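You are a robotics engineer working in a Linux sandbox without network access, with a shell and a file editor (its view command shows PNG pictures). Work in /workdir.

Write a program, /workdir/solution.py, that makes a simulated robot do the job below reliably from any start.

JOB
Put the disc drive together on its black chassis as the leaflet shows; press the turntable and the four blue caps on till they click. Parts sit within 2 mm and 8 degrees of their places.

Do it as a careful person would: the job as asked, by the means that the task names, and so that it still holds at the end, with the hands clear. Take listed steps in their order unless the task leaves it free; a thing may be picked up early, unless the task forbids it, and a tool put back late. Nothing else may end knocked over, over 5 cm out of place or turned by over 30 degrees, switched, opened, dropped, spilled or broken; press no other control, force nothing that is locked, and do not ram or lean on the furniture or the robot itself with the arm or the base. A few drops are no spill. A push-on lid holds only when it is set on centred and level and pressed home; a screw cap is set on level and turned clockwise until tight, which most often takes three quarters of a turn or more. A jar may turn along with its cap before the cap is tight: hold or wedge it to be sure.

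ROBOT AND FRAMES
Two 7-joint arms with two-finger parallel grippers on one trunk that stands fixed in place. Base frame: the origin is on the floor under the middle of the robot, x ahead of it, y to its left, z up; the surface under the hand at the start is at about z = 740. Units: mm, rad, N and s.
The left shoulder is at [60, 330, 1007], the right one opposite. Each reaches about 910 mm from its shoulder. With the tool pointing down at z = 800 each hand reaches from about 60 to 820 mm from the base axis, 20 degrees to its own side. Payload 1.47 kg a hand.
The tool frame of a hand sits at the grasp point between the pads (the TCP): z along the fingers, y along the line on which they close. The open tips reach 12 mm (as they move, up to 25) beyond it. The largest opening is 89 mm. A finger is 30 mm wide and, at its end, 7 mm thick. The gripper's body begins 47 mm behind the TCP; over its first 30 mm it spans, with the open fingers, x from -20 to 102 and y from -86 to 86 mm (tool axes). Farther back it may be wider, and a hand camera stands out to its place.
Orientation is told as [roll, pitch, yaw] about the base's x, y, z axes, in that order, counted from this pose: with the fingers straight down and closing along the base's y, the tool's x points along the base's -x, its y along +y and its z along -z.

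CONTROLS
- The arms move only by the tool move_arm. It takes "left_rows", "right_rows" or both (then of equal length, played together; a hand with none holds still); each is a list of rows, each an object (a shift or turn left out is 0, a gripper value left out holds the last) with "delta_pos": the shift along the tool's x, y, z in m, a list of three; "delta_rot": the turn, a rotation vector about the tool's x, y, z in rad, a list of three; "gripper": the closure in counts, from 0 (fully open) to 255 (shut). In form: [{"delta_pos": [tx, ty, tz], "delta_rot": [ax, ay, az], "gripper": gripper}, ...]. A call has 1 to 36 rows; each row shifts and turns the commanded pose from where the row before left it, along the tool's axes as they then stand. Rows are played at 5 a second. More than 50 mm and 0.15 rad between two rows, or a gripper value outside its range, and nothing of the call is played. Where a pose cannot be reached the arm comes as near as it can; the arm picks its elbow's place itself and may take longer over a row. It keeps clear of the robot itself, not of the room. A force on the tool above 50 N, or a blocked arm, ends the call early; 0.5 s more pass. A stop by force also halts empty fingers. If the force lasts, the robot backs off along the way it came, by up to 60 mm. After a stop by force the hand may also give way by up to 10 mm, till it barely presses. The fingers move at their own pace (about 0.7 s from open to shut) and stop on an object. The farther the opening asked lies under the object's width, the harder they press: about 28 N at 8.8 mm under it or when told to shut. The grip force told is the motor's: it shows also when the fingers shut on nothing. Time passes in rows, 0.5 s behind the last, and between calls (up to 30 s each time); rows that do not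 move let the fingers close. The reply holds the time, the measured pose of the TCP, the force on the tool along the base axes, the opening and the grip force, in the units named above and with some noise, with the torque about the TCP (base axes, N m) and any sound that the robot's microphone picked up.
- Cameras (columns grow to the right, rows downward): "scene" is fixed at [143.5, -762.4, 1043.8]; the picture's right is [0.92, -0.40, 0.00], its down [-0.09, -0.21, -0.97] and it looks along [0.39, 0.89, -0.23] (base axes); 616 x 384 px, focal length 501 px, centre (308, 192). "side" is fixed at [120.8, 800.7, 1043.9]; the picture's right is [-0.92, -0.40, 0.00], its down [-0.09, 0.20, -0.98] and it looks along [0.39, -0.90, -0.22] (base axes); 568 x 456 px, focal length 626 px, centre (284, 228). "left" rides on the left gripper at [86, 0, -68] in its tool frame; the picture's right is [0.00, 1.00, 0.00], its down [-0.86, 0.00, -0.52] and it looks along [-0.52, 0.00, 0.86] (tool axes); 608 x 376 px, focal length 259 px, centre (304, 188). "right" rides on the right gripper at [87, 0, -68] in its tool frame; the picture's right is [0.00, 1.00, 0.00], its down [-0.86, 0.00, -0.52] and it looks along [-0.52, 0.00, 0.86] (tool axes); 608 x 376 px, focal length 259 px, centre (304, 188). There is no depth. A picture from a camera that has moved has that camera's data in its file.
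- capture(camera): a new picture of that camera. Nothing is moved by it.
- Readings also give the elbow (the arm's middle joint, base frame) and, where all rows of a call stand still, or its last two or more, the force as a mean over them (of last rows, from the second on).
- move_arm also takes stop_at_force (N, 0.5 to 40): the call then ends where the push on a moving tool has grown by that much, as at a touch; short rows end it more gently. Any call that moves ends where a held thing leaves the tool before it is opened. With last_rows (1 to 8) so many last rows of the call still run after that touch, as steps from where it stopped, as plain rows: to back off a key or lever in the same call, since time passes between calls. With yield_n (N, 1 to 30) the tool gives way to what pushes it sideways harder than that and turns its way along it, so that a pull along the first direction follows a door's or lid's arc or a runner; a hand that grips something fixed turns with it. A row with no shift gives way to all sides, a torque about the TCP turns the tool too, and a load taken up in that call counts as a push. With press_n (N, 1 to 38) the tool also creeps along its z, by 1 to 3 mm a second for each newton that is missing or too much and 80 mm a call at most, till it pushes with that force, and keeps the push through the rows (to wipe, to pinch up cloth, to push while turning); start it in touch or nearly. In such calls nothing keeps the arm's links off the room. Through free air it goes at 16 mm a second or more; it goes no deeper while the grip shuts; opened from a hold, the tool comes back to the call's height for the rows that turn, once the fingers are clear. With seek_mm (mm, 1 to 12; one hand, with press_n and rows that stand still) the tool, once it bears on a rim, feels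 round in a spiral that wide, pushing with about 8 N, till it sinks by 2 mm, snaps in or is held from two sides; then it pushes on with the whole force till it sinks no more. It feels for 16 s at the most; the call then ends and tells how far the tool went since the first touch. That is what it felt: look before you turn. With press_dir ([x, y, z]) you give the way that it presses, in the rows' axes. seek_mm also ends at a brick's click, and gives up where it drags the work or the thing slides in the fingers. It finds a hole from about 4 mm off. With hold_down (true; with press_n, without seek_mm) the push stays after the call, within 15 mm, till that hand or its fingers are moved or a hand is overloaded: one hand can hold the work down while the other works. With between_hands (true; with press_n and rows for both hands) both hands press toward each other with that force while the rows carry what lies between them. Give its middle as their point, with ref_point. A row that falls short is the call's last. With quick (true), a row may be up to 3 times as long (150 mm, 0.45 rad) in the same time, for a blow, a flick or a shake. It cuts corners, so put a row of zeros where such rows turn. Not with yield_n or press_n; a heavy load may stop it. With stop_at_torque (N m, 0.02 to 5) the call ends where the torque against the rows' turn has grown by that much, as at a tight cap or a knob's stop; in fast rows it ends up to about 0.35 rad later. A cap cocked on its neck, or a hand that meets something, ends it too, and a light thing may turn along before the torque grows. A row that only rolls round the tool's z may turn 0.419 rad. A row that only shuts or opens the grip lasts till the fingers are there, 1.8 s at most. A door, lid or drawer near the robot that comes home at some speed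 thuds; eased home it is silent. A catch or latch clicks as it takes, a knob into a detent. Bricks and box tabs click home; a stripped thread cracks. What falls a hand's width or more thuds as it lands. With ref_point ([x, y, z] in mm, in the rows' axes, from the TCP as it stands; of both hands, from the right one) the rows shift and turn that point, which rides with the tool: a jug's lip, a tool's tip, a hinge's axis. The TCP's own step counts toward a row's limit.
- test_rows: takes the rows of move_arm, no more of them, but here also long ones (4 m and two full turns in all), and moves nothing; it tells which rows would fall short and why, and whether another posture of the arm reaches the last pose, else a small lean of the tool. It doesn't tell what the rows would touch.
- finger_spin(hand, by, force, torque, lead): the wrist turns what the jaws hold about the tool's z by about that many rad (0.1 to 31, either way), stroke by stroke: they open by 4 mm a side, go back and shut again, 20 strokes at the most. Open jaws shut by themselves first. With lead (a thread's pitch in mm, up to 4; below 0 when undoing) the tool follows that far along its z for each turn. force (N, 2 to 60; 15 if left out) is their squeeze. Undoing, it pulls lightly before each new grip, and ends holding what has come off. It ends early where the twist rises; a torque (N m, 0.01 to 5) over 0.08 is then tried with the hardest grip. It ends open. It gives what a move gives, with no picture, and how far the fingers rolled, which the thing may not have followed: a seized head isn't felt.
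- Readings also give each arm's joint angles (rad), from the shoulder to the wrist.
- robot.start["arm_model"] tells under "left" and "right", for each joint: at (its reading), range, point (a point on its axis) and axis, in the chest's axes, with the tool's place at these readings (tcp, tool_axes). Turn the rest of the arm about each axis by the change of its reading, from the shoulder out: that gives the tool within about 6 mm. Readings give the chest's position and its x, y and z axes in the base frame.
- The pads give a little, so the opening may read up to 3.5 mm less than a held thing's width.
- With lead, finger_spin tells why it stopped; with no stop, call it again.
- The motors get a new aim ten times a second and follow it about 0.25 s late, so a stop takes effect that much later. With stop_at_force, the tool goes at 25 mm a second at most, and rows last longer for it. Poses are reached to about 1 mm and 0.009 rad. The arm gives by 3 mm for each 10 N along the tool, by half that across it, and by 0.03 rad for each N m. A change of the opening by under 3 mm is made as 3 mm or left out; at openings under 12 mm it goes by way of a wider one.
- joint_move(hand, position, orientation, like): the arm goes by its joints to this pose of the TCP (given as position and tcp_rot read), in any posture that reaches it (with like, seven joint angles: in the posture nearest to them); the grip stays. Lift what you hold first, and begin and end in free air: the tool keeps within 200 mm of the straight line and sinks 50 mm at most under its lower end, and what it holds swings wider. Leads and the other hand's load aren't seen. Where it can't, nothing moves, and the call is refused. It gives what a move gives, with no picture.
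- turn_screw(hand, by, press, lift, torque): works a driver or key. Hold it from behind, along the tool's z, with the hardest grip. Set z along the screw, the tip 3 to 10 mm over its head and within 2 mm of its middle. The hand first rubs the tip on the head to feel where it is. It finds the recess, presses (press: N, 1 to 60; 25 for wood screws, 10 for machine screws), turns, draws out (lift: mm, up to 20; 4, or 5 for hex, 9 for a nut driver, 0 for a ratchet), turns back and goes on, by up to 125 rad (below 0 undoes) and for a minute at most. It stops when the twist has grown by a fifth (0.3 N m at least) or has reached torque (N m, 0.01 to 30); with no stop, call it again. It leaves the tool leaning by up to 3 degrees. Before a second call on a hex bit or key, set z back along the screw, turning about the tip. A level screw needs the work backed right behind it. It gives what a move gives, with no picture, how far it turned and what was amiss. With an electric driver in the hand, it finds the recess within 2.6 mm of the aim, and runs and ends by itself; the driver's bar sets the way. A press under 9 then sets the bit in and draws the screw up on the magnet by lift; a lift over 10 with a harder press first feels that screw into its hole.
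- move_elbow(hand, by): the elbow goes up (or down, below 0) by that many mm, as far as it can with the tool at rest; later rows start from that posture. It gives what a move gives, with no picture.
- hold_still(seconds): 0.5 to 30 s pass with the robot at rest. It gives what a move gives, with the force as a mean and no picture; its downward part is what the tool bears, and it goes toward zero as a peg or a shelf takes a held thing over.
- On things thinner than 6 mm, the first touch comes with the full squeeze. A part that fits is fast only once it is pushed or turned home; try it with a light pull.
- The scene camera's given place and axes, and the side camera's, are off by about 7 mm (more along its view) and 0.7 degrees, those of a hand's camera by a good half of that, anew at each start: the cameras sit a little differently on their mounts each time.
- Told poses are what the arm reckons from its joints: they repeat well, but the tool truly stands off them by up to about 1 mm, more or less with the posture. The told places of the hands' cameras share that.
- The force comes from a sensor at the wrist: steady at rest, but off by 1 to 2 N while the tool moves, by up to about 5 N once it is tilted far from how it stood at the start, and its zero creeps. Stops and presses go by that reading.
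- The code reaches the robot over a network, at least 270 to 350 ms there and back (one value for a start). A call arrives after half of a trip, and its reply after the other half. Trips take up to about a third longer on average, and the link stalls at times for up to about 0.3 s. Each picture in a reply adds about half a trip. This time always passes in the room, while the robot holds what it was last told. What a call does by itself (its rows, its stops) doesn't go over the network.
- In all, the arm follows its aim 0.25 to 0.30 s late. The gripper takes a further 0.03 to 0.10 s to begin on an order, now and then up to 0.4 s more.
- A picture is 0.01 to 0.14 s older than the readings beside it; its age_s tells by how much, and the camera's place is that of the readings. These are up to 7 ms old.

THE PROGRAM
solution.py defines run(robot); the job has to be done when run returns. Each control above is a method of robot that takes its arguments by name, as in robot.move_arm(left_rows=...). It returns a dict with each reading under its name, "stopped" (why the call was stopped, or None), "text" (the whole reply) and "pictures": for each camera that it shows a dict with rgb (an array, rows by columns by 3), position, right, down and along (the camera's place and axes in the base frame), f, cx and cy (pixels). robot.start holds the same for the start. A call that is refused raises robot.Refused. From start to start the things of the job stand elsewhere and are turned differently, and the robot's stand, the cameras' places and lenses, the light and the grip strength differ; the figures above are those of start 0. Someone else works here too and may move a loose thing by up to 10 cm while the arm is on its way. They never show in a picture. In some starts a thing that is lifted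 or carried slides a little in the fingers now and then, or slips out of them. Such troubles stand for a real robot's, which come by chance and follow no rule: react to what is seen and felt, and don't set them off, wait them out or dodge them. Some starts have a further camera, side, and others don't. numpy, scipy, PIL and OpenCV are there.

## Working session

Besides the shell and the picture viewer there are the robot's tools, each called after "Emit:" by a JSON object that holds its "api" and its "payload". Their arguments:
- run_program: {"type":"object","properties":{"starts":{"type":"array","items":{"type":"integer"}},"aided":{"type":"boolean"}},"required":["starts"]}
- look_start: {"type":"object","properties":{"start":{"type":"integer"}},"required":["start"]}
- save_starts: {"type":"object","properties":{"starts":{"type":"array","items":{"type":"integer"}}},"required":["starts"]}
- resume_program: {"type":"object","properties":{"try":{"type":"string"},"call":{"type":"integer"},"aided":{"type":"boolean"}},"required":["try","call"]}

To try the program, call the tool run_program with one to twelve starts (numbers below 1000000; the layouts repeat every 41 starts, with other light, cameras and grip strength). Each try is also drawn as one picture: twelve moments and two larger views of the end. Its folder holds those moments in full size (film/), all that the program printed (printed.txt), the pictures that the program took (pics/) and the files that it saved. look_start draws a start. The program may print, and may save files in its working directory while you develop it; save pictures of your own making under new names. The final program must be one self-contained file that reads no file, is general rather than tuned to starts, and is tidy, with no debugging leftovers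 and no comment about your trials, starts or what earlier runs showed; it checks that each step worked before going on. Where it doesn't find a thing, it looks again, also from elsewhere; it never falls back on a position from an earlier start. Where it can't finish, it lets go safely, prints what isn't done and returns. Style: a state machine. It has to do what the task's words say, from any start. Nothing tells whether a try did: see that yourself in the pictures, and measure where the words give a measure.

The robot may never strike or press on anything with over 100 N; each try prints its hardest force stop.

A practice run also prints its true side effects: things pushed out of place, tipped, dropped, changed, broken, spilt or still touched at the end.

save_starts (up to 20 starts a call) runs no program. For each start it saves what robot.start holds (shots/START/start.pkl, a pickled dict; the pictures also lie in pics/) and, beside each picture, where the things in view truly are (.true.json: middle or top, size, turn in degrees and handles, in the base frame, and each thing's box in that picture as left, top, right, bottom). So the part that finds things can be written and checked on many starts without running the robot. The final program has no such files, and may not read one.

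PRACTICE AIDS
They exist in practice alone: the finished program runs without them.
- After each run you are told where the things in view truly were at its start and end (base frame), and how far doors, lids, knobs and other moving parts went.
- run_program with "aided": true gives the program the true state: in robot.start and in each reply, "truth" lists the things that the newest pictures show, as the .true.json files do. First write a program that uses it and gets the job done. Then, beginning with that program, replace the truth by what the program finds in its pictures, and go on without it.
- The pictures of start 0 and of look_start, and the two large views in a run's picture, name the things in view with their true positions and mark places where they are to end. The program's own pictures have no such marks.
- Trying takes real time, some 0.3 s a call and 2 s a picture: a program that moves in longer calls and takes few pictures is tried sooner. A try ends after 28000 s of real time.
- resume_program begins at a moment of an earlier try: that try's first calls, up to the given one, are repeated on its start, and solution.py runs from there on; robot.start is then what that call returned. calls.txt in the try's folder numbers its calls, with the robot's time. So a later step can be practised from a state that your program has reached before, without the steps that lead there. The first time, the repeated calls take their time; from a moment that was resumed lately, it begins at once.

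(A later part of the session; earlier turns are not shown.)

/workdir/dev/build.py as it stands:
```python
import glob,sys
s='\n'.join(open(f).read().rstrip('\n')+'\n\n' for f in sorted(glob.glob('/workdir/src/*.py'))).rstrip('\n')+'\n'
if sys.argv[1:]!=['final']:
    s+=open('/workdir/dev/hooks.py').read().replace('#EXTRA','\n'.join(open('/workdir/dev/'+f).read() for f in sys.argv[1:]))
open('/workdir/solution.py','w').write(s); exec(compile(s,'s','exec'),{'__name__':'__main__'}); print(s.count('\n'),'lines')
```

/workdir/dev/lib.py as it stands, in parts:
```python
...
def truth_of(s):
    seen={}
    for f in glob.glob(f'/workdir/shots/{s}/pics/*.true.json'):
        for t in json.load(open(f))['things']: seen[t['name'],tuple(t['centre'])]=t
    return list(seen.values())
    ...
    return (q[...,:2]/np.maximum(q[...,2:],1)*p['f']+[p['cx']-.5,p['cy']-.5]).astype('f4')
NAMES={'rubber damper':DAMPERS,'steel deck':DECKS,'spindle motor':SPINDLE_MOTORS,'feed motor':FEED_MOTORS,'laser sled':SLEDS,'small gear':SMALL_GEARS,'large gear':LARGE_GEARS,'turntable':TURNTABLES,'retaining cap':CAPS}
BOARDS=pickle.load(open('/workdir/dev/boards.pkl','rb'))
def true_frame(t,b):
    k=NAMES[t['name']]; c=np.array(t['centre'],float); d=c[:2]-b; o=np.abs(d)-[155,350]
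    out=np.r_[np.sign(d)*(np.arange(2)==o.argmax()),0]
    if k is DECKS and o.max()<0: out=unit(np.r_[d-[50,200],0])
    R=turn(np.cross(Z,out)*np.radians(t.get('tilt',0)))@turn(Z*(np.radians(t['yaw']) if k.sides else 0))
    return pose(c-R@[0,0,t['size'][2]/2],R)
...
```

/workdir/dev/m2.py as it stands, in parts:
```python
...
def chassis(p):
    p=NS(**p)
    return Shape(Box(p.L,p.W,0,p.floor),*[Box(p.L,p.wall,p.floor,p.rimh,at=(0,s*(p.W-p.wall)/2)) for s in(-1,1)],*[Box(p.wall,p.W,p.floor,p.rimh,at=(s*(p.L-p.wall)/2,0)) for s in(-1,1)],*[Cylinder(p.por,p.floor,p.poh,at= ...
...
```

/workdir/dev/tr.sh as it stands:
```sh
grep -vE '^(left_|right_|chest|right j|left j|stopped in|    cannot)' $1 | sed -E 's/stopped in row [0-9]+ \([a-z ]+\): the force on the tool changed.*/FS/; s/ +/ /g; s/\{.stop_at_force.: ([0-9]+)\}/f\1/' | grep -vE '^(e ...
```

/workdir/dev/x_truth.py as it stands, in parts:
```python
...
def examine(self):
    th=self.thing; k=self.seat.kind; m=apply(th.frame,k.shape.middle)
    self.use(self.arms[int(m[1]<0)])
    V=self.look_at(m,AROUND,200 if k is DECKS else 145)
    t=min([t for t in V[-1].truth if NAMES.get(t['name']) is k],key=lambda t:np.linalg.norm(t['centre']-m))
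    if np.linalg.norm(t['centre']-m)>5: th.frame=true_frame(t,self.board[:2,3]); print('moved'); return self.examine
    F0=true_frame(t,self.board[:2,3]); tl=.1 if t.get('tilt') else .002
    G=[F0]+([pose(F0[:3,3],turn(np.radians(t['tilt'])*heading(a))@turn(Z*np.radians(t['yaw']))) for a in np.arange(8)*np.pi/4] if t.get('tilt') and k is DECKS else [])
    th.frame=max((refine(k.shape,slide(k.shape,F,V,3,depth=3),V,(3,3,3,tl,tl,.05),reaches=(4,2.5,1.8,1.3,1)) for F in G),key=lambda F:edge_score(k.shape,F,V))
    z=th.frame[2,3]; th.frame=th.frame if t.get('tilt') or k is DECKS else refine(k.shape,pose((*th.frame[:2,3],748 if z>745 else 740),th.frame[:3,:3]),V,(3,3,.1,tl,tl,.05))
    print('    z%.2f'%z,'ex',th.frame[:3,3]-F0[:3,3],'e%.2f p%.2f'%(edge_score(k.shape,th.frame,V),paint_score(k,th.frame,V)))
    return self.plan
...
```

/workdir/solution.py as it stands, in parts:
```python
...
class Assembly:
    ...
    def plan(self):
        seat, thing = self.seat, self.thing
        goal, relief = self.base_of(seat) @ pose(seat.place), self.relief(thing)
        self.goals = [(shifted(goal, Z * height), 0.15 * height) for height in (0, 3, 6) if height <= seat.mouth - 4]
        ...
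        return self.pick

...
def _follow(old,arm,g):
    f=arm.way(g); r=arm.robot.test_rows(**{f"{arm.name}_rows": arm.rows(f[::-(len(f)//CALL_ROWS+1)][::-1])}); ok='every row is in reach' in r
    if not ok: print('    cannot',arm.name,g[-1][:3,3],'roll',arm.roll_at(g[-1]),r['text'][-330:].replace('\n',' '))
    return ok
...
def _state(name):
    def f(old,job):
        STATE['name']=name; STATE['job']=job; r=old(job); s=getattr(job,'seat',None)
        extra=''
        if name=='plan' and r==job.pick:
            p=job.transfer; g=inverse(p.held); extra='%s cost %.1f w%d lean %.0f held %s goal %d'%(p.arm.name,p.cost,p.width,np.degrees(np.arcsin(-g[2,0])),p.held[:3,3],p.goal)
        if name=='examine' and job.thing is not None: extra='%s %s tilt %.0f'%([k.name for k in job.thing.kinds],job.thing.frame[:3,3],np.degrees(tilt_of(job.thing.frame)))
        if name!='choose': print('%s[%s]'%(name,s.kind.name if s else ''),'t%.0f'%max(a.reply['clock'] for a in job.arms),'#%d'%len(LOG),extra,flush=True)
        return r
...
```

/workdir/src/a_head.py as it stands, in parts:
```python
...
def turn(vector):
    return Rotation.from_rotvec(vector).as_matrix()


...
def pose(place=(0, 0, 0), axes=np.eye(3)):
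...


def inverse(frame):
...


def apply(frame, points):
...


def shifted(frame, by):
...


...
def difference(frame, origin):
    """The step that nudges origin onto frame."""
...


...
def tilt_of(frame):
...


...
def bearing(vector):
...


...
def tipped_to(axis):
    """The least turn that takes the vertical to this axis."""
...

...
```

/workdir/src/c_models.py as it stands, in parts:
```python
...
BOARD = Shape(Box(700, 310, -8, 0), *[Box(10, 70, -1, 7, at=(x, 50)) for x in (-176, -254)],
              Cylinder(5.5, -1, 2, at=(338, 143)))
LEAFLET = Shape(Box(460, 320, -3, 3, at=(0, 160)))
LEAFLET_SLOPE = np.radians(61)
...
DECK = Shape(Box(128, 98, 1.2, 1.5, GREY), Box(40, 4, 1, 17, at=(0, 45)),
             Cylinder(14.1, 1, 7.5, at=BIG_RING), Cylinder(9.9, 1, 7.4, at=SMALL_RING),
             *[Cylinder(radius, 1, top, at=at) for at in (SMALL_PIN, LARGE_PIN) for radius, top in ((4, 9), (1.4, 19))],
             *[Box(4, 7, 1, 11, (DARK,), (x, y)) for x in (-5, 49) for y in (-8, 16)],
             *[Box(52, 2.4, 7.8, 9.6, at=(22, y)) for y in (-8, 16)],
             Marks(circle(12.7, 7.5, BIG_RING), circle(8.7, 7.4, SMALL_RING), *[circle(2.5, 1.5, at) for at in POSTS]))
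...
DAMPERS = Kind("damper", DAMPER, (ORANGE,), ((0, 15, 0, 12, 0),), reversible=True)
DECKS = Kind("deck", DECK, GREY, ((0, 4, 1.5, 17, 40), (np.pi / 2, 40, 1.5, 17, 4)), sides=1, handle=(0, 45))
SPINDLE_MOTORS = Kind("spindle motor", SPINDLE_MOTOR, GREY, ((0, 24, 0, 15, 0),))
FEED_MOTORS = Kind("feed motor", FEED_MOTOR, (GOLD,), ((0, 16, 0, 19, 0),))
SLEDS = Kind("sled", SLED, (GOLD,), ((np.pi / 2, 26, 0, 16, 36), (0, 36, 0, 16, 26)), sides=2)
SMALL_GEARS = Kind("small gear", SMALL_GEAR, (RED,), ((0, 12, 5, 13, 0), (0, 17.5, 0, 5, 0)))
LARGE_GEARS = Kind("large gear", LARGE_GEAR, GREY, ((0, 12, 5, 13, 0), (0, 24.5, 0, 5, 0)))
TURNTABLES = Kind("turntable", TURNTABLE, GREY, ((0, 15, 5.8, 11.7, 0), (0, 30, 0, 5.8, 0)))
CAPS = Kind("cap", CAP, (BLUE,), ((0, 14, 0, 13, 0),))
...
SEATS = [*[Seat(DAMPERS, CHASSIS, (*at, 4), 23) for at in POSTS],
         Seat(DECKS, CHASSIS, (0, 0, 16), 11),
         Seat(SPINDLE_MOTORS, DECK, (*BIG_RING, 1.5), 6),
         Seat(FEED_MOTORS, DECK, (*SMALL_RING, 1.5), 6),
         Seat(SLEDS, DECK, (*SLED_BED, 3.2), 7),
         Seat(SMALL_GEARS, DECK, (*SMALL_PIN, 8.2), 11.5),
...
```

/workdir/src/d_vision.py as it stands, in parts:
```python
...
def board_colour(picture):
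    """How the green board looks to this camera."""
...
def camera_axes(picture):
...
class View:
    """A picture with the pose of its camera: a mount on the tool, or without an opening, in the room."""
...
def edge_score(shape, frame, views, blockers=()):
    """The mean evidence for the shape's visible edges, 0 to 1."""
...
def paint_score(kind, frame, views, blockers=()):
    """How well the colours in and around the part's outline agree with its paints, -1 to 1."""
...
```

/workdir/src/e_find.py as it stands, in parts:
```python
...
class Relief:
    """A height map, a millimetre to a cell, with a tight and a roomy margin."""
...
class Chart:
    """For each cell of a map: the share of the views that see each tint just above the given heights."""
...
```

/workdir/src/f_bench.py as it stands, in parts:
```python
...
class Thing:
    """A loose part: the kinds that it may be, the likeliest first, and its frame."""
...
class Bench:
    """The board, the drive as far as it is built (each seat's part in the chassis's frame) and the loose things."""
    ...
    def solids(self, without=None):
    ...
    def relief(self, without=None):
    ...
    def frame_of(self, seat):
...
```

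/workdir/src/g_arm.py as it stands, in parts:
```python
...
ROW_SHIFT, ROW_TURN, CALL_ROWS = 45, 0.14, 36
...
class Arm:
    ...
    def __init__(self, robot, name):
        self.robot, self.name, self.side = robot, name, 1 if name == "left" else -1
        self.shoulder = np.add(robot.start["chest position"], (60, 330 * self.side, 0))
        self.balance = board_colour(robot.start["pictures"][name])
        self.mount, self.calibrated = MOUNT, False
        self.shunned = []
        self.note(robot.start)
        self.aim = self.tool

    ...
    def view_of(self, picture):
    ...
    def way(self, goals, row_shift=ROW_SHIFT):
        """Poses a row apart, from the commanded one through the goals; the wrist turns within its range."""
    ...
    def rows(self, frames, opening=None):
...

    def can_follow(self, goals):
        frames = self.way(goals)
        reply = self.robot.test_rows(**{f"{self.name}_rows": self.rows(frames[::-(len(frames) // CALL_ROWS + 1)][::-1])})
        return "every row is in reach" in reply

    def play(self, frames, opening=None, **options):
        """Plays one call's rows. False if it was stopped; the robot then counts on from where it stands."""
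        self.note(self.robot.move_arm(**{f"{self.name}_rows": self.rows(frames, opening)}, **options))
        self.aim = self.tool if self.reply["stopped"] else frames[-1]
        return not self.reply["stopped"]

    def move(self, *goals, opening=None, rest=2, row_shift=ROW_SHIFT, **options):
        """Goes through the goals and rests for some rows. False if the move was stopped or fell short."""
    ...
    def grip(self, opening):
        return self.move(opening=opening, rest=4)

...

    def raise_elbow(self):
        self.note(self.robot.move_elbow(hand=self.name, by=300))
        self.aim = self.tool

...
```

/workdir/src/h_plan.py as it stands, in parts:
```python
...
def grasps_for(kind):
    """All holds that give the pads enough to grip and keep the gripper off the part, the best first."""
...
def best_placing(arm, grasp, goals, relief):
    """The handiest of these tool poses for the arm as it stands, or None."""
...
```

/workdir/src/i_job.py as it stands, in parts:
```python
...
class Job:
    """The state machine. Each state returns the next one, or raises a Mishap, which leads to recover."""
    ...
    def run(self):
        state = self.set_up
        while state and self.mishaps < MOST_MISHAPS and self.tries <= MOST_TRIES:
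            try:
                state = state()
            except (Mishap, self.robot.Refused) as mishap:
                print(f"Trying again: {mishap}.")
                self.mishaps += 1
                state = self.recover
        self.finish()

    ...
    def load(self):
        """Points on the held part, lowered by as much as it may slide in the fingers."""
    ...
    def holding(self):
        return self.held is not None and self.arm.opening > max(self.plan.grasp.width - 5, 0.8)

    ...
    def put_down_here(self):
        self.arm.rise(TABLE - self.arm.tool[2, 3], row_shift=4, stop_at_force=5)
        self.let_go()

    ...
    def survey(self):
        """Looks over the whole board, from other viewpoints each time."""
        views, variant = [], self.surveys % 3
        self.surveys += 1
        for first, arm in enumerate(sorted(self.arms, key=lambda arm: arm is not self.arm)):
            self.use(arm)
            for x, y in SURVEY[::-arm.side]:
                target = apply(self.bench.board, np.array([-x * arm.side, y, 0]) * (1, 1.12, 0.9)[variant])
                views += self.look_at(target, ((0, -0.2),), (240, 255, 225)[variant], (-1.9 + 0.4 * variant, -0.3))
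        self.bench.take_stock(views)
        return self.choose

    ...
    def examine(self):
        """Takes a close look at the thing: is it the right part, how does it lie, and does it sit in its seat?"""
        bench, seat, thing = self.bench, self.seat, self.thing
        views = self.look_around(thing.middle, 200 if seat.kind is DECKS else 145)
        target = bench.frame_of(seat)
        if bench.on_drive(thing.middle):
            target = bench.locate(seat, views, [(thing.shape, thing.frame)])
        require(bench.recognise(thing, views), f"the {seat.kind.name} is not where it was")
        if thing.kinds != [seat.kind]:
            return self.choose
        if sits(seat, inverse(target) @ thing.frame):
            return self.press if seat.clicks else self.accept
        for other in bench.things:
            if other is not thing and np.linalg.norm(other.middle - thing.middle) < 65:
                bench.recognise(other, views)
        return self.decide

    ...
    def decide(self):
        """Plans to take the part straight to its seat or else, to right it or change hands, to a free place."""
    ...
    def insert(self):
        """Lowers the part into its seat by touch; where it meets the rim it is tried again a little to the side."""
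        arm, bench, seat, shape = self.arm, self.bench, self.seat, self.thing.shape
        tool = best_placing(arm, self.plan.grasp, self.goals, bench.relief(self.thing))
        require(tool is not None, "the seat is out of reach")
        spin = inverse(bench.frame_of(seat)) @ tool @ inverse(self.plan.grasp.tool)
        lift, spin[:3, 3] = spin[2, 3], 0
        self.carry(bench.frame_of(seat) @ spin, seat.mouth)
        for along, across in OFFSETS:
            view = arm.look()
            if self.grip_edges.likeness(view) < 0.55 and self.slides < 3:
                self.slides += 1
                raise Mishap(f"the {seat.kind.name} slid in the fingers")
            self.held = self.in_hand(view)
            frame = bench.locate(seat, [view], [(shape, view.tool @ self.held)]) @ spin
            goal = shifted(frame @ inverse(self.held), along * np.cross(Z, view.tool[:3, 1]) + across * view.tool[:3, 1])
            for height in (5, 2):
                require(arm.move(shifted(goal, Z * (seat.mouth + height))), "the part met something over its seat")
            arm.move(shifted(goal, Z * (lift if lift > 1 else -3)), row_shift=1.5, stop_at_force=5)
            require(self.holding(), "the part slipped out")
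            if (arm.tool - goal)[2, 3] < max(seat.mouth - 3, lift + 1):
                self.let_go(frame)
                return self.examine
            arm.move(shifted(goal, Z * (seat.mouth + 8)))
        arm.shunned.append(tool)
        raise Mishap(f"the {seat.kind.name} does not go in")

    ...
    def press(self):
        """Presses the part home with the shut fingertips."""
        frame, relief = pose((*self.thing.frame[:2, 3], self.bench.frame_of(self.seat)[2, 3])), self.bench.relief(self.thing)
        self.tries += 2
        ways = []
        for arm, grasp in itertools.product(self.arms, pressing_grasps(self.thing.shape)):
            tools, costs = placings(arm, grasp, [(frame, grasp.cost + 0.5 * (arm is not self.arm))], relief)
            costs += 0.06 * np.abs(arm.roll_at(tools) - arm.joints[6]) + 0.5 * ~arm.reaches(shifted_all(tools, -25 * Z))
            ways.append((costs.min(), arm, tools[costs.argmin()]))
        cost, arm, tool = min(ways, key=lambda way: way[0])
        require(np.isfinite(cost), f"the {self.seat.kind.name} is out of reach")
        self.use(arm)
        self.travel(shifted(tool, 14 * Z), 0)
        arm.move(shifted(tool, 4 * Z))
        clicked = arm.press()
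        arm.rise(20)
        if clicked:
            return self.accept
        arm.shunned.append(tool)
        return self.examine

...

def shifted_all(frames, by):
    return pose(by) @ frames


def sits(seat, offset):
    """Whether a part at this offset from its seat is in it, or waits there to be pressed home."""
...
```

```bash
cd /workdir; python - <<'EOF'
def sub(f,a,b):
    s=open(f).read(); assert s.count(a)==1,(f,a,s.count(a)); open(f,'w').write(s.replace(a,b))
f='src/g_arm.py'
sub(f,'''        self.shunned = []
''','''        self.shunned, self.emptied = [], False
''')
sub(f,'''        return not self.reply["stopped"]
''','''        self.emptied |= "left the tool" in (self.reply["stopped"] or "")
        return not self.reply["stopped"]
''')
sub(f,'''        return self.move(opening=opening, rest=4)''','''        self.emptied = False
        return self.move(opening=opening, rest=4)''')
f='src/i_job.py'
sub(f,'self.held is not None and self.arm.opening > max(self.plan.grasp.width - 5, 0.8)','self.held is not None and not self.arm.emptied and self.arm.opening > max(self.plan.grasp.width - 5, 1.5)')
sub(f,'shifted_all(tools, -25 * Z)','pose(-25 * Z) @ tools')
sub(f,'''def shifted_all(frames, by):
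    return pose(by) @ frames


''','')
sub(f,'for first, arm in enumerate(sorted(self.arms, key=lambda arm: arm is not self.arm)):','for arm in sorted(self.arms, key=lambda arm: arm is not self.arm):')
EOF
cat > dev/hooks.py <<'EOF'

# ================= practice hooks
import pickle, time, traceback
np.set_printoptions(linewidth=200, suppress=True, precision=1)
LOG=[]; STATE={'name':'','last':None,'calls':0}; TR=open('trace.txt','w'); BAD=[]
def tr(*a): print(*a,file=TR,flush=True)
_print=print
def print(*a):
    tr('!!',*a); BAD.append('%d:%s'%(_clock(),' '.join(a).replace('Trying again: ','').replace('the ','')[:44]))
def _clock(): return max(a.reply['clock'] for a in STATE['job'].arms)
NAMES={'rubber damper':DAMPERS,'steel deck':DECKS,'spindle motor':SPINDLE_MOTORS,'feed motor':FEED_MOTORS,'laser sled':SLEDS,'small gear':SMALL_GEARS,'large gear':LARGE_GEARS,'turntable':TURNTABLES,'retaining cap':CAPS}
def _wrap(cls,name,f):
    old=getattr(cls,name); setattr(cls,name,lambda self,*a,**k:f(old,self,*a,**k))
def _true(m,views=None):
    T=[t for v in views for t in v.truth or []] if views else STATE['last'] or []
    T=[t for t in T if t['name'] in NAMES]
    if not T: return ''
    t=min(T,key=lambda t:np.linalg.norm(t['centre']-m)); return 'TRUE %s d%s tilt %s'%(NAMES[t['name']].name,t['centre']-m,t.get('tilt'))
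def _snap(job):
    b=job.bench
    if not b: return {}
    return dict(seat=SEATS.index(job.seat) if job.seat else None,held=job.held,thing=job.thing and ([k.name for k in job.thing.kinds],job.thing.frame),chassis=b.chassis,board=b.board,built={SEATS.index(s):f for s,f in b.built.items()},things=[([k.name for k in t.kinds],t.frame) for t in b.things])
def _look(old,arm):
    r=arm.robot.capture(camera=arm.name); p=r['pictures'][arm.name]; v=arm.view_of(p); arm.tool=v.tool
    v.truth=STATE['last']=r.get('truth')
    LOG.append(dict(state=STATE['name'],arm=arm.name,pic={**p,'rgb':cv2.imencode('.png',p['rgb'])[1]},tool=v.tool,aim=arm.aim,mount=arm.mount,balance=arm.balance,opening=arm.opening,truth=v.truth,clock=arm.reply['clock'],joints=arm.joints,**_snap(STATE['job'])))
    return v
_wrap(Arm,'look',_look)
def _play(old,arm,f,o=None,**k):
    ok=old(arm,f,o,**k); r=arm.reply; heard=r['text'].partition('heard')[2][:30].replace('\n',' '); miss=difference(arm.tool,f[-1])[:3]
    st=r['stopped'] or ''
    if heard or np.linalg.norm(miss)>4 and not(k and 'force on the tool changed' in st) or st and not k or np.abs(arm.force).max()>7:
        tr('    mv',arm.name[0],'t%.0f'%r['clock'],k or '','at',arm.tool[:3,3],'miss',miss,'F',arm.force,'w',arm.opening,st[:80],heard)
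    return ok
_wrap(Arm,'play',_play)
def _follow(old,arm,g):
    f=arm.way(g); r=arm.robot.test_rows(**{f"{arm.name}_rows": arm.rows(f[::-(len(f)//CALL_ROWS+1)][::-1])}); ok='every row is in reach' in r
    if not ok: tr('    cannot',arm.name[0],g[-1][:3,3],'q',arm.joints,r['text'].partition('short:')[2][:150].replace('\n',' '))
    return ok
_wrap(Arm,'can_follow',_follow)
def _elbow(old,arm):
    q,t=arm.joints,arm.tool; old(arm); tr('    elbow',arm.name[0],q,'->',arm.joints,'tool',(arm.tool-t)[:3,3])
_wrap(Arm,'raise_elbow',_elbow)
def _state(name):
    def f(old,job):
        STATE['name']=name; STATE['job']=job; s=job.seat; c=time.process_time()
        if name not in('choose','accept','decide'): tr('%s[%s]'%(name,s.kind.name if s else ''),'t%.0f'%_clock(),'#%d'%len(LOG))
        r=old(job)
        if name=='decide':
            p=job.plan; g=p.grasp.tool; tr('  plan',p.arm.name,'SEAT' if job.to_seat else 'RELAY','cost %.1f w%d lean %.0f'%(p.cost,p.grasp.width,np.degrees(np.arctan2(-g[2,0],-g[2,2]))),'world lean %.0f'%np.degrees(np.arcsin(-(p.start@g)[2,0])),'at',inverse(g)[:3,3])
        if time.process_time()-c>12: tr('  cpu %.0f'%(time.process_time()-c))
        return r
    return f
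for _n in 'set_up calibrate survey choose search examine decide pick insert set_down press accept inspect recover finish'.split(): _wrap(Job,_n,_state(_n))
def _recognise(old,b,thing,views):
    ok=old(b,thing,views); k=thing.kinds[0]; B=b.solids(thing)
    tr('  rec' if thing is STATE['job'].thing else '   nb',k.name,ok,thing.middle,'tilt %.0f'%np.degrees(tilt_of(thing.frame)),'e%.2f p%.2f'%(edge_score(k.shape,thing.frame,views,B),paint_score(k,thing.frame,views,B)),_true(thing.middle,views)); return ok
_wrap(Bench,'recognise',_recognise)
def _stock(old,b,views):
    old(b,views); T={(t['name'],tuple(t['centre'])):t for v in views for t in v.truth or [] if t['name'] in NAMES}.values()
    tr('  stock',len(b.things),'+',len(b.built),'chassis',b.chassis[:3,3])
    for th in b.things:
        t=min(T,key=lambda t:np.linalg.norm(t['centre']-th.middle),default=None)
        if t and (NAMES[t['name']] is not th.kinds[0] or np.linalg.norm(t['centre']-th.middle)>7): tr('    odd',[k.name for k in th.kinds],th.middle,_true(th.middle,views))
    for t in T:
        if all(np.linalg.norm(t['centre']-apply(f,s.middle))>12 for s,f in b.solids()): tr('    missed',t['name'],t['centre'],t.get('tilt'))
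_wrap(Bench,'take_stock',_stock)
def _like(old,o,v):
    x=old(o,v); tr('    like %.2f'%x); return x
_wrap(Outline,'likeness',_like)
_fs=fit_score
def fit_score(k,f,v,b):
    x=_fs(k,f,v,b)
    if STATE['name']=='pick': tr('    pre %.2f'%x,(f-STATE['job'].plan.start)[:3,3])
    return x
_fl=fit_large
def fit_large(shape,g,*a):
    s,f=_fl(shape,g,*a)
    if shape is not DECK and (s<.45 or np.linalg.norm((f-g[0])[:2,3])>2.5): tr('    large %.2f'%s,'board' if shape is BOARD else '',(f-g[0])[:3,3])
    return s,f
_sits=sits
def sits(seat,o):
    x=_sits(seat,o)
    if np.linalg.norm(o[:2,3])<15: tr('  sits',x,o[:3,3],'tilt %.1f'%np.degrees(tilt_of(o)),'yaw %.1f'%np.degrees(bearing(o[:3,0])) if seat.kind.sides else '')
    return x
def _move(old,arm,*g,**k):
    ok=old(arm,*g,**k)
    if k.get('stop_at_force') and STATE['name']!='pick' or STATE['name']=='pick' and k.get('stop_at_force') and not ok: tr('    down left',(arm.tool-g[-1])[:3,3],'stop' if not ok else '')
    return ok
_wrap(Arm,'move',_move)
#EXTRA
_run=run
def run(robot):
    t=time.time()
    try: _run(robot)
    except Exception: tr(traceback.format_exc()); _print(traceback.format_exc()[-400:])
    finally: pickle.dump(LOG,open('log.pkl','wb')); _print('|'.join(BAD[:8]+['..']*(len(BAD)>9)+BAD[8:][-1:]),'real',round(time.time()-t),'cpu',round(time.process_time()))
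EOF
cat > dev/p1.py <<'EOF'
from lib import *
import time
from types import SimpleNamespace as NS
t=time.time(); print({k.name:len(grasps_for(k)) for k in NAMES.values()},time.time()-t)
for s in map(int,sys.argv[1:]):
    t=time.time(); S=pickle.load(open(f'../shots/{s}/start.pkl','rb')); b=BOARDS[s]; job=Job(NS(start=S)); job.arm=job.arms[0]
    V=[a.view_of(S['pictures'][a.name]) for a in job.arms]; sc=S['pictures']['scene']; V.append(View(sc,board_colour(sc),pose(sc['position'],camera_axes(sc))))
    B=job.bench=Bench(Chart(V)); err=B.chassis[:2,3]-b-[40,0]; yerr=np.degrees(bearing(B.chassis[:3,0]))+90
    B.board=pose((*b,748),turn(-Z*np.pi/2)); B.chassis=shifted(B.board,(40,0,0))
    B.ground=Relief(np.full(MAP_SIZE,740.),[(BOARD,B.board),(LEAFLET,B.board@pose((0,200,-8),turn(X*LEAFLET_SLOPE)))])
    B.things=[Thing([NAMES[x['name']]],true_frame(x,b)) for x in truth_of(s) if x['name'] in NAMES]; out=[]
    for seat in SEATS:
        job.seat=seat; job.thing=next((t for t in B.things if t.kinds[0] is seat.kind),None); o=seat.kind.name[:3]
        if job.thing:
            for n in range(3):
                tl=np.degrees(tilt_of(job.thing.frame))
                try: job.decide()
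                except Mishap: o+=':FAIL(%.0f)'%tl; break
                p=job.plan; g=p.grasp.tool; job.arm=p.arm
                tool=best_placing(p.arm,p.grasp,job.goals,B.relief(job.thing)); F=tool@inverse(g)
                if not job.to_seat or p.cost>2.5: o+=':%s%.1f/L%.0f'%(p.arm.name[0],p.cost,np.degrees(np.arctan2(-g[2,0],-g[2,2])))
                if job.to_seat: break
                o+='(%.0f>%.0f)'%(tl,np.degrees(tilt_of(F)))
                job.thing.frame=pose(F[:3,3],tipped_to(F[:3,2]).T@F[:3,:3]) if tilt_of(F)<.6 else F
            B.things.remove(job.thing)
        else: o+='?'
        if len(o)>3: out.append(o)
        B.built[seat]=inverse(B.chassis)@B.frame_of(seat)
    print(s,b,err.round(),round(yerr),' '.join(out),round(time.time()-t),flush=True)
EOF
python dev/build.py; cd dev; (python p1.py $(seq 0 2 40) > /tmp/p0.txt 2>&1 & python p1.py $(seq 1 2 40) > /tmp/p1.txt 2>&1; wait); cat /tmp/p0.txt /tmp/p1.txt | sort -n
```

```text
1633 lines
0 [541.   0.] [ 3. -2.] 3 lar:r2.8/L10 tur:r2.5/L-0(28>0) 9
{'damper': 1811, 'deck': 2419, 'spindle motor': 1944, 'feed motor': 2048, 'sled': 4554, 'small gear': 1625, 'large gear': 1609, 'turntable': 1665, 'cap': 1885} 8.133963346481323
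{'damper': 1811, 'deck': 2419, 'spindle motor': 1944, 'feed motor': 2048, 'sled': 4554, 'small gear': 1625, 'large gear': 1609, 'turntable': 1665, 'cap': 1885} 8.183513402938843
1 [641.   0.] [3. 2.] -3 dam:l2.6/L-20 dam:l3.3/L-30 spi:r2.8/L-10 tur:l2.5/L-0 12
2 [491.   0.] [11. -4.] -3 dam:l3.7/L28(90>28) sle:r0.6/L-0(14>0) cap:r3.7/L28(90>28) 17
3 [541. -50.] [11.  6.] -3 cap:r3.6/L18(87>12) 11
4 [491.  50.] [7. 6.] 3  8
5 [491.  50.] [3. 8.] -3  8
6 [ 591. -100.] [ 9. 10.] 3 dam:l3.9/L28(90>28) dam:r2.6/L18 11
7 [ 541. -100.] [ 3. -8.] -3  8
8 [591.   0.] [3. 0.] -3 fee:r6.2/L-105(92>90):r2.8/L18(90>0) tur:r2.9/L10 12
9 [591.  50.] [ 3. -6.] 3 fee:l6.4/L-120(92>90):l2.9/L18(90>0) tur:l2.0/L-0(18>0) 13
10 [641. -50.] [9. 0.] -3 dam:l2.7/L-30 dec:l3.1/L40 spi:r6.4/L-120(90>90):l3.3/L28(90>20) tur:r6.2/L-62(33>28) 22
11 [491. -50.] [9. 4.] -3 spi:r3.6/L-10 sle:r0.8/L-0(14>0) lar:l2.4/L-0(38>0) 11
12 [491. 100.] [3. 2.] 3 fee:l6.1/L-120(92>90):l3.7/L40(90>28) 15
13 [541. 100.] [11. -8.] 3  8
14 [591.   0.] [3. 8.] -3 spi:l0.4/L-0(26>0) 8
15 [641.  50.] [-3. -4.] -3 dam:l2.8/L-10 lar:l4.1/L-30 tur:r4.3/L-10 11
16 [641. -50.] [ 13. -10.] -3 dam:l2.6/L-10 sle:r1.1/L-0(14>0) cap:r3.6/L28(87>28) 14
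17 [541.   0.] [ 3. -6.] -3 dam:l3.7/L28(90>28) 12
18 [541.   0.] [5. 4.] -3 dam:l4.3/L28(90>28) lar:r1.4/L-0(30>0) 10
19 [ 541. -100.] [3. 2.] 3 tur:r2.0/L-0(18>0) cap:r7.6/L-120(87>90):r4.0/L-90(90>20) 13
20 [641.   0.] [9. 8.] 3 spi:r3.0/L18 tur:r3.2/L10 11
21 [541.   0.] [7. 2.] -3 spi:l2.9/L28(90>20) sle:r1.6/L-0(13>0) lar:r3.7/L28(33>0) tur:r5.4/L28(32>20) cap:r6.2/L90(87>90):r4.1/L-90(90>20) cap:l4.1/L18(87>12) 26
22 [541.   0.] [-1.  2.] 3 dam:l2.5/L18 sle:r0.4/L-0(14>0) 10
23 [491.  50.] [ 3. -6.] 3 lar:r2.7/L-0 8
24 [ 591. -100.] [3. 6.] 3  9
25 [491. -50.] [1. 0.] -3 spi:r0.9/L-0(26>0) 8
26 [ 691. -100.] [ 1. -6.] 3 dam:r2.7/L-10 dam:r2.7/L28 dec:l1.0/L-0(4>0):l3.0/L-40 spi:r2.9/L-10 tur:r2.9/L10 25
27 [541.   0.] [7. 6.] 3 fee:r7.9/L-90(92>28) tur:r2.0/L-0(6>0) cap:r6.2/L90(87>90):r4.1/L-90(90>20) 18
28 [591.  50.] [-3.  2.] 3 spi:r2.6/L-0 sle:r0.9/L-0(22>0) tur:r2.6/L-0 13
29 [591. 100.] [ 1. -6.] -3 sma:l3.7/L-30 8
30 [541.  50.] [3. 0.] 3 sle:r1.8/L-0(23>0) sma:r6.2/L-90(40>20) 13
31 [541. -50.] [7. 0.] -1 spi:r2.5/L28(25>0) tur:r1.9/L-0(18>0) 9
32 [541.  50.] [7. 2.] -3 sma:l2.8/L-0 8
33 [541. 100.] [1. 6.] -3 spi:r0.9/L-0(24>0) lar:r1.5/L-0(37>0) 10
34 [541.  50.] [1. 2.] 3 spi:r2.8/L40(31>0) sle:r1.8/L10(13>0) 11
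35 [591.   0.] [1. 2.] 3 lar:r3.1/L-10 cap:l4.1/L18(87>12) 12
36 [641. -50.] [5. 4.] 3 dam:l3.6/L-30 lar:r2.8/L-10 tur:r4.9/L-0(34>0) 10
37 [641.   0.] [7. 0.] -3 dam:l2.7/L18 sma:l3.5/L-20 tur:r3.5/L-10 cap:r3.1/L-40 11
38 [ 691. -100.] [3. 4.] -3 dam:r2.7/L-10 dam:r2.7/L-20 dec:l1.2/L-0(5>0) spi:r4.3/L-62(27>0) lar:r3.2/L-10 tur:r2.0/L-0(22>0):r2.9/L10 26
39 [541.   0.] [-1. -2.] 3 fee:l6.7/L-140(92>90):r4.5/L28(90>0) sle:r1.5/L10(14>0) 14
40 [ 491. -100.] [3. 0.] -3 fee:r6.0/L90(92>90):r3.8/L-82(90>12) sle:r1.5/L18(30>0) 16
```

```bash
cd /workdir; wc -l src/* solution.py
```

```text
   104 src/a_head.py
   132 src/b_shapes.py
   115 src/c_models.py
   213 src/d_vision.py
   156 src/e_find.py
   150 src/f_bench.py
   161 src/g_arm.py
   141 src/h_plan.py
   354 src/i_job.py
  1633 solution.py
  3159 total
```

Emit:
{"api": "run_program", "payload": {"starts": [86,91,103,108], "aided": true}}

```text
start 86: the program crashed; ended at 0 s after 0 calls; force stops 0; side effects: none; picture: runs/010_start86/film.png
truly, at the start (base frame, mm): rubber damper middle [580.0, 187.0, 754.0], turned -5.0 degrees; rubber damper middle [612.0, 223.0, 754.0], turned -177.0 degrees; rubber damper middle [559.0, 151.0, 754.0], turned -74.0 degrees; rubber damper middle [375.0, 101.0, 754.0], turned -13.0 degrees; steel deck middle [490.0, 319.0, 763.0], turned 87.0 degrees; spindle motor middle [624.0, 57.0, 760.0], turned 109.0 degrees; feed motor middle [411.0, -293.0, 757.0], turned -127.0 degrees; small gear middle [445.0, 179.0, 754.0], turned -30.0 degrees; large gear middle [366.0, 149.0, 754.0], turned -98.0 degrees; laser sled middle [639.0, -78.0, 756.0], turned -38.0 degrees; retaining cap middle [323.0, -214.0, 746.0], turned -23.0 degrees; retaining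 cap middle [654.0, -150.0, 746.0], turned -109.0 degrees; retaining cap middle [475.0, -102.0, 754.0], turned 12.0 degrees; retaining cap middle [437.0, 110.0, 754.0], turned -83.0 degrees; turntable middle [547.0, -209.0, 754.0], turned -26.0 degrees; green antistatic board middle [491.0, 50.0, 747.0], turned -90.0 degrees
truly, at the end (base frame, mm): rubber damper middle [580.0, 187.0, 754.0], turned -5.0 degrees; rubber damper middle [612.0, 223.0, 754.0], turned -177.0 degrees; rubber damper middle [559.0, 151.0, 754.0], turned -74.0 degrees; rubber damper middle [375.0, 101.0, 754.0], turned -13.0 degrees; steel deck middle [490.0, 319.0, 763.0], turned 87.0 degrees; spindle motor middle [624.0, 57.0, 760.0], turned 109.0 degrees; feed motor middle [411.0, -293.0, 757.0], turned -127.0 degrees; small gear middle [445.0, 179.0, 754.0], turned -30.0 degrees; large gear middle [366.0, 149.0, 754.0], turned -98.0 degrees; laser sled middle [639.0, -78.0, 756.0], turned -38.0 degrees; retaining cap middle [323.0, -214.0, 746.0], turned -23.0 degrees; retaining cap middle [654.0, -150.0, 746.0], turned -109.0 degrees; retaining cap middle [475.0, -102.0, 754.0], turned 12.0 degrees; retaining cap middle [437.0, 110.0, 754.0], turned -83.0 degrees; turntable middle [547.0, -209.0, 754.0], turned -26.0 degrees; green antistatic board middle [491.0, 50.0, 747.0], turned -90.0 degrees
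 real 0 cpu 0
Traceback (most recent call last):
  File "solution.py", line 1631, in run
    try: _run(robot)
         ~~~~^^^^^^^
  File "solution.py", line 1536, in run
    Job(robot).run()
    ~~~~~~~~~~~~~~^^
  File "solution.py", line 1205, in run
    state = state()
  File "solution.py", line 1549, in <lambda>
    old=getattr(cls,name); setattr(cls,name,lambda self,*a,**k:f(old,self,*a,**k))
                                                               ~^^^^^^^^^^^^^^^^^
  File "solution.py", line 1583, in f
    if name not in('choose','accept','decide'): tr('%s[%s]'%(name,s.kind.name if s else ''),'t%.0f'%_clock(),'#%d'%len(LOG))
                                                ~~^^^^^^^^^^^^^^^^^^^^^^^^^^^^^^^^^^^^^^^^^^^^^^^^^^^^^^^^^^^^^^^^^^^^^^^^^^
  File "solution.py", line 1542, in tr
    def tr(*a): print(*a,file=TR,flush=True)
                ~~~~~^^^^^^^^^^^^^^^^^^^^^^^
TypeError: print() got an unexpected keyword argument 'file'

During handling of the above exception, another exception occurred:

Traceback (most recent call last):
  File "solution.py", line 1632, in run
    except Exception: tr(traceback.format_exc()); _print(traceback.format_exc()[-400:])
                      ~~^^^^^^^^^^^^^^^^^^^^^^^^
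  File "solution.py", line 1542, in tr
    def tr(*a): print(*a,file=TR,flush=True)
                ~~~~~^^^^^^^^^^^^^^^^^^^^^^^
TypeError: print() got an unexpected keyword argument 'file'

start 91: the program crashed; ended at 0 s after 0 calls; force stops 0; side effects: none; picture: runs/010_start91/film.png
truly, at the start (base frame, mm): rubber damper middle [649.0, 166.0, 754.0], turned -42.0 degrees; rubber damper middle [466.0, 177.0, 754.0], turned 17.0 degrees; rubber damper middle [597.0, 274.0, 754.0], turned 145.0 degrees; rubber damper middle [613.0, -109.0, 754.0], turned -152.0 degrees; steel deck middle [698.0, 281.0, 763.0], turned -66.0 degrees; spindle motor middle [475.0, 75.0, 760.0], turned 47.0 degrees; feed motor middle [763.0, -48.0, 748.0], turned -89.0 degrees; small gear middle [426.0, 81.0, 746.0], turned -33.0 degrees; large gear middle [484.0, -1.0, 754.0], turned -62.0 degrees; laser sled middle [502.0, -146.0, 756.0], turned -154.0 degrees; retaining cap middle [505.0, 237.0, 754.0], turned -68.0 degrees; retaining cap middle [729.0, -247.0, 754.0], turned -106.0 degrees; retaining cap middle [643.0, -314.0, 746.0], turned -146.0 degrees; retaining cap middle [714.0, -180.0, 754.0], turned -64.0 degrees; turntable middle [424.0, 29.0, 750.0], turned -92.0 degrees; green antistatic board middle [591.0, 50.0, 747.0], turned -90.0 degrees
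truly, at the end (base frame, mm): rubber damper middle [649.0, 166.0, 754.0], turned -42.0 degrees; rubber damper middle [466.0, 177.0, 754.0], turned 17.0 degrees; rubber damper middle [597.0, 274.0, 754.0], turned 145.0 degrees; rubber damper middle [613.0, -109.0, 754.0], turned -152.0 degrees; steel deck middle [698.0, 281.0, 763.0], turned -66.0 degrees; spindle motor middle [475.0, 75.0, 760.0], turned 47.0 degrees; feed motor middle [763.0, -48.0, 748.0], turned -89.0 degrees; small gear middle [426.0, 81.0, 746.0], turned -33.0 degrees; large gear middle [484.0, -1.0, 754.0], turned -62.0 degrees; laser sled middle [502.0, -146.0, 756.0], turned -154.0 degrees; retaining cap middle [505.0, 237.0, 754.0], turned -68.0 degrees; retaining cap middle [729.0, -247.0, 754.0], turned -106.0 degrees; retaining cap middle [643.0, -314.0, 746.0], turned -146.0 degrees; retaining cap middle [714.0, -180.0, 754.0], turned -64.0 degrees; turntable middle [424.0, 29.0, 750.0], turned -92.0 degrees; green antistatic board middle [591.0, 50.0, 747.0], turned -90.0 degrees
 real 0 cpu 0
Traceback (most recent call last):
  File "solution.py", line 1631, in run
    try: _run(robot)
         ~~~~^^^^^^^
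  File "solution.py", line 1536, in run
    Job(robot).run()
    ~~~~~~~~~~~~~~^^
  File "solution.py", line 1205, in run
    state = state()
  File "solution.py", line 1549, in <lambda>
    old=getattr(cls,name); setattr(cls,name,lambda self,*a,**k:f(old,self,*a,**k))
                                                               ~^^^^^^^^^^^^^^^^^
  File "solution.py", line 1583, in f
    if name not in('choose','accept','decide'): tr('%s[%s]'%(name,s.kind.name if s else ''),'t%.0f'%_clock(),'#%d'%len(LOG))
                                                ~~^^^^^^^^^^^^^^^^^^^^^^^^^^^^^^^^^^^^^^^^^^^^^^^^^^^^^^^^^^^^^^^^^^^^^^^^^^
  File "solution.py", line 1542, in tr
    def tr(*a): print(*a,file=TR,flush=True)
                ~~~~~^^^^^^^^^^^^^^^^^^^^^^^
TypeError: print() got an unexpected keyword argument 'file'

During handling of the above exception, another exception occurred:

Traceback (most recent call last):
  File "solution.py", line 1632, in run
    except Exception: tr(traceback.format_exc()); _print(traceback.format_exc()[-400:])
                      ~~^^^^^^^^^^^^^^^^^^^^^^^^
  File "solution.py", line 1542, in tr
    def tr(*a): print(*a,file=TR,flush=True)
                ~~~~~^^^^^^^^^^^^^^^^^^^^^^^
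TypeError: print() got an unexpected keyword argument 'file'

start 103: the program crashed; ended at 0 s after 0 calls; force stops 0; side effects: none; picture: runs/010_start103/film.png
truly, at the start (base frame, mm): rubber damper middle [572.0, 108.0, 754.0], turned 5.0 degrees; rubber damper middle [450.0, -89.0, 754.0], turned -24.0 degrees; rubber damper middle [413.0, 187.0, 754.0], turned -54.0 degrees; rubber damper middle [685.0, 169.0, 754.0], turned -62.0 degrees; steel deck middle [464.0, 335.0, 758.0], turned 93.0 degrees; spindle motor middle [364.0, -189.0, 752.0], turned -90.0 degrees; feed motor middle [469.0, -261.0, 757.0], turned 19.0 degrees; small gear middle [377.0, -54.0, 746.0], turned -75.0 degrees; large gear middle [702.0, -179.0, 752.0], turned -104.0 degrees; laser sled middle [588.0, -360.0, 753.0], turned 118.0 degrees; retaining cap middle [706.0, -234.0, 747.0], turned 82.0 degrees; retaining cap middle [686.0, -303.0, 754.0], turned -128.0 degrees; retaining cap middle [372.0, -246.0, 747.0], turned -90.0 degrees; retaining cap middle [400.0, 55.0, 754.0], turned 9.0 degrees; turntable middle [699.0, -74.0, 753.0], turned 84.0 degrees; green antistatic board middle [541.0, 0.0, 747.0], turned -90.0 degrees
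truly, at the end (base frame, mm): rubber damper middle [572.0, 108.0, 754.0], turned 5.0 degrees; rubber damper middle [450.0, -89.0, 754.0], turned -24.0 degrees; rubber damper middle [413.0, 187.0, 754.0], turned -54.0 degrees; rubber damper middle [685.0, 169.0, 754.0], turned -62.0 degrees; steel deck middle [464.0, 335.0, 758.0], turned 93.0 degrees; spindle motor middle [364.0, -189.0, 752.0], turned -90.0 degrees; feed motor middle [469.0, -261.0, 757.0], turned 19.0 degrees; small gear middle [377.0, -54.0, 746.0], turned -75.0 degrees; large gear middle [702.0, -179.0, 752.0], turned -104.0 degrees; laser sled middle [588.0, -360.0, 753.0], turned 118.0 degrees; retaining cap middle [706.0, -234.0, 747.0], turned 82.0 degrees; retaining cap middle [686.0, -303.0, 754.0], turned -128.0 degrees; retaining cap middle [372.0, -246.0, 747.0], turned -90.0 degrees; retaining cap middle [400.0, 55.0, 754.0], turned 9.0 degrees; turntable middle [699.0, -74.0, 753.0], turned 84.0 degrees; green antistatic board middle [541.0, 0.0, 747.0], turned -90.0 degrees
 real 0 cpu 0
Traceback (most recent call last):
  File "solution.py", line 1631, in run
    try: _run(robot)
         ~~~~^^^^^^^
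  File "solution.py", line 1536, in run
    Job(robot).run()
    ~~~~~~~~~~~~~~^^
  File "solution.py", line 1205, in run
    state = state()
  File "solution.py", line 1549, in <lambda>
    old=getattr(cls,name); setattr(cls,name,lambda self,*a,**k:f(old,self,*a,**k))
                                                               ~^^^^^^^^^^^^^^^^^
  File "solution.py", line 1583, in f
    if name not in('choose','accept','decide'): tr('%s[%s]'%(name,s.kind.name if s else ''),'t%.0f'%_clock(),'#%d'%len(LOG))
                                                ~~^^^^^^^^^^^^^^^^^^^^^^^^^^^^^^^^^^^^^^^^^^^^^^^^^^^^^^^^^^^^^^^^^^^^^^^^^^
  File "solution.py", line 1542, in tr
    def tr(*a): print(*a,file=TR,flush=True)
                ~~~~~^^^^^^^^^^^^^^^^^^^^^^^
TypeError: print() got an unexpected keyword argument 'file'

During handling of the above exception, another exception occurred:

Traceback (most recent call last):
  File "solution.py", line 1632, in run
    except Exception: tr(traceback.format_exc()); _print(traceback.format_exc()[-400:])
                      ~~^^^^^^^^^^^^^^^^^^^^^^^^
  File "solution.py", line 1542, in tr
    def tr(*a): print(*a,file=TR,flush=True)
                ~~~~~^^^^^^^^^^^^^^^^^^^^^^^
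TypeError: print() got an unexpected keyword argument 'file'

start 108: the program crashed; ended at 0 s after 0 calls; force stops 0; side effects: none; picture: runs/010_start108/film.png
truly, at the start (base frame, mm): rubber damper middle [669.0, 44.0, 754.0], turned -163.0 degrees; rubber damper middle [563.0, 183.0, 754.0], turned -117.0 degrees; rubber damper middle [733.0, 34.0, 754.0], turned -92.0 degrees; rubber damper middle [583.0, 218.0, 754.0], turned -112.0 degrees; steel deck middle [694.0, 212.0, 761.0], turned 82.0 degrees; spindle motor middle [618.0, -378.0, 760.0], turned 43.0 degrees; feed motor middle [734.0, -215.0, 757.0], turned -163.0 degrees; small gear middle [554.0, 38.0, 754.0], turned 173.0 degrees; large gear middle [624.0, 11.0, 754.0], turned -74.0 degrees; laser sled middle [799.0, -228.0, 756.0], turned 166.0 degrees; retaining cap middle [599.0, -174.0, 754.0], turned -170.0 degrees; retaining cap middle [559.0, -299.0, 754.0], turned 70.0 degrees; retaining cap middle [557.0, -122.0, 754.0], turned 129.0 degrees; retaining cap middle [774.0, -413.0, 754.0], turned 146.0 degrees; turntable middle [729.0, -420.0, 754.0], turned 98.0 degrees
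truly, at the end (base frame, mm): rubber damper middle [669.0, 44.0, 754.0], turned -163.0 degrees; rubber damper middle [563.0, 183.0, 754.0], turned -117.0 degrees; rubber damper middle [733.0, 34.0, 754.0], turned -92.0 degrees; rubber damper middle [583.0, 218.0, 754.0], turned -112.0 degrees; steel deck middle [694.0, 212.0, 761.0], turned 82.0 degrees; spindle motor middle [618.0, -378.0, 760.0], turned 43.0 degrees; feed motor middle [734.0, -215.0, 757.0], turned -163.0 degrees; small gear middle [554.0, 38.0, 754.0], turned 173.0 degrees; large gear middle [624.0, 11.0, 754.0], turned -74.0 degrees; laser sled middle [799.0, -228.0, 756.0], turned 166.0 degrees; retaining cap middle [599.0, -174.0, 754.0], turned -170.0 degrees; retaining cap middle [559.0, -299.0, 754.0], turned 70.0 degrees; retaining cap middle [557.0, -122.0, 754.0], turned 129.0 degrees; retaining cap middle [774.0, -413.0, 754.0], turned 146.0 degrees; turntable middle [729.0, -420.0, 754.0], turned 98.0 degrees
 real 0 cpu 0
Traceback (most recent call last):
  File "solution.py", line 1631, in run
    try: _run(robot)
         ~~~~^^^^^^^
  File "solution.py", line 1536, in run
    Job(robot).run()
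    ~~~~~~~~~~~~~~^^
  File "solution.py", line 1205, in run
    state = state()
  File "solution.py", line 1549, in <lambda>
    old=getattr(cls,name); setattr(cls,name,lambda self,*a,**k:f(old,self,*a,**k))
                                                               ~^^^^^^^^^^^^^^^^^
  File "solution.py", line 1583, in f
    if name not in('choose','accept','decide'): tr('%s[%s]'%(name,s.kind.name if s else ''),'t%.0f'%_clock(),'#%d'%len(LOG))
                                                ~~^^^^^^^^^^^^^^^^^^^^^^^^^^^^^^^^^^^^^^^^^^^^^^^^^^^^^^^^^^^^^^^^^^^^^^^^^^
  File "solution.py", line 1542, in tr
    def tr(*a): print(*a,file=TR,flush=True)
                ~~~~~^^^^^^^^^^^^^^^^^^^^^^^
TypeError: print() got an unexpected keyword argument 'file'

During handling of the above exception, another exception occurred:

Traceback (most recent call last):
  File "solution.py", line 1632, in run
    except Exception: tr(traceback.format_exc()); _print(traceback.format_exc()[-400:])
                      ~~^^^^^^^^^^^^^^^^^^^^^^^^
  File "solution.py", line 1542, in tr
    def tr(*a): print(*a,file=TR,flush=True)
                ~~~~~^^^^^^^^^^^^^^^^^^^^^^^
TypeError: print() got an unexpected keyword argument 'file'
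```

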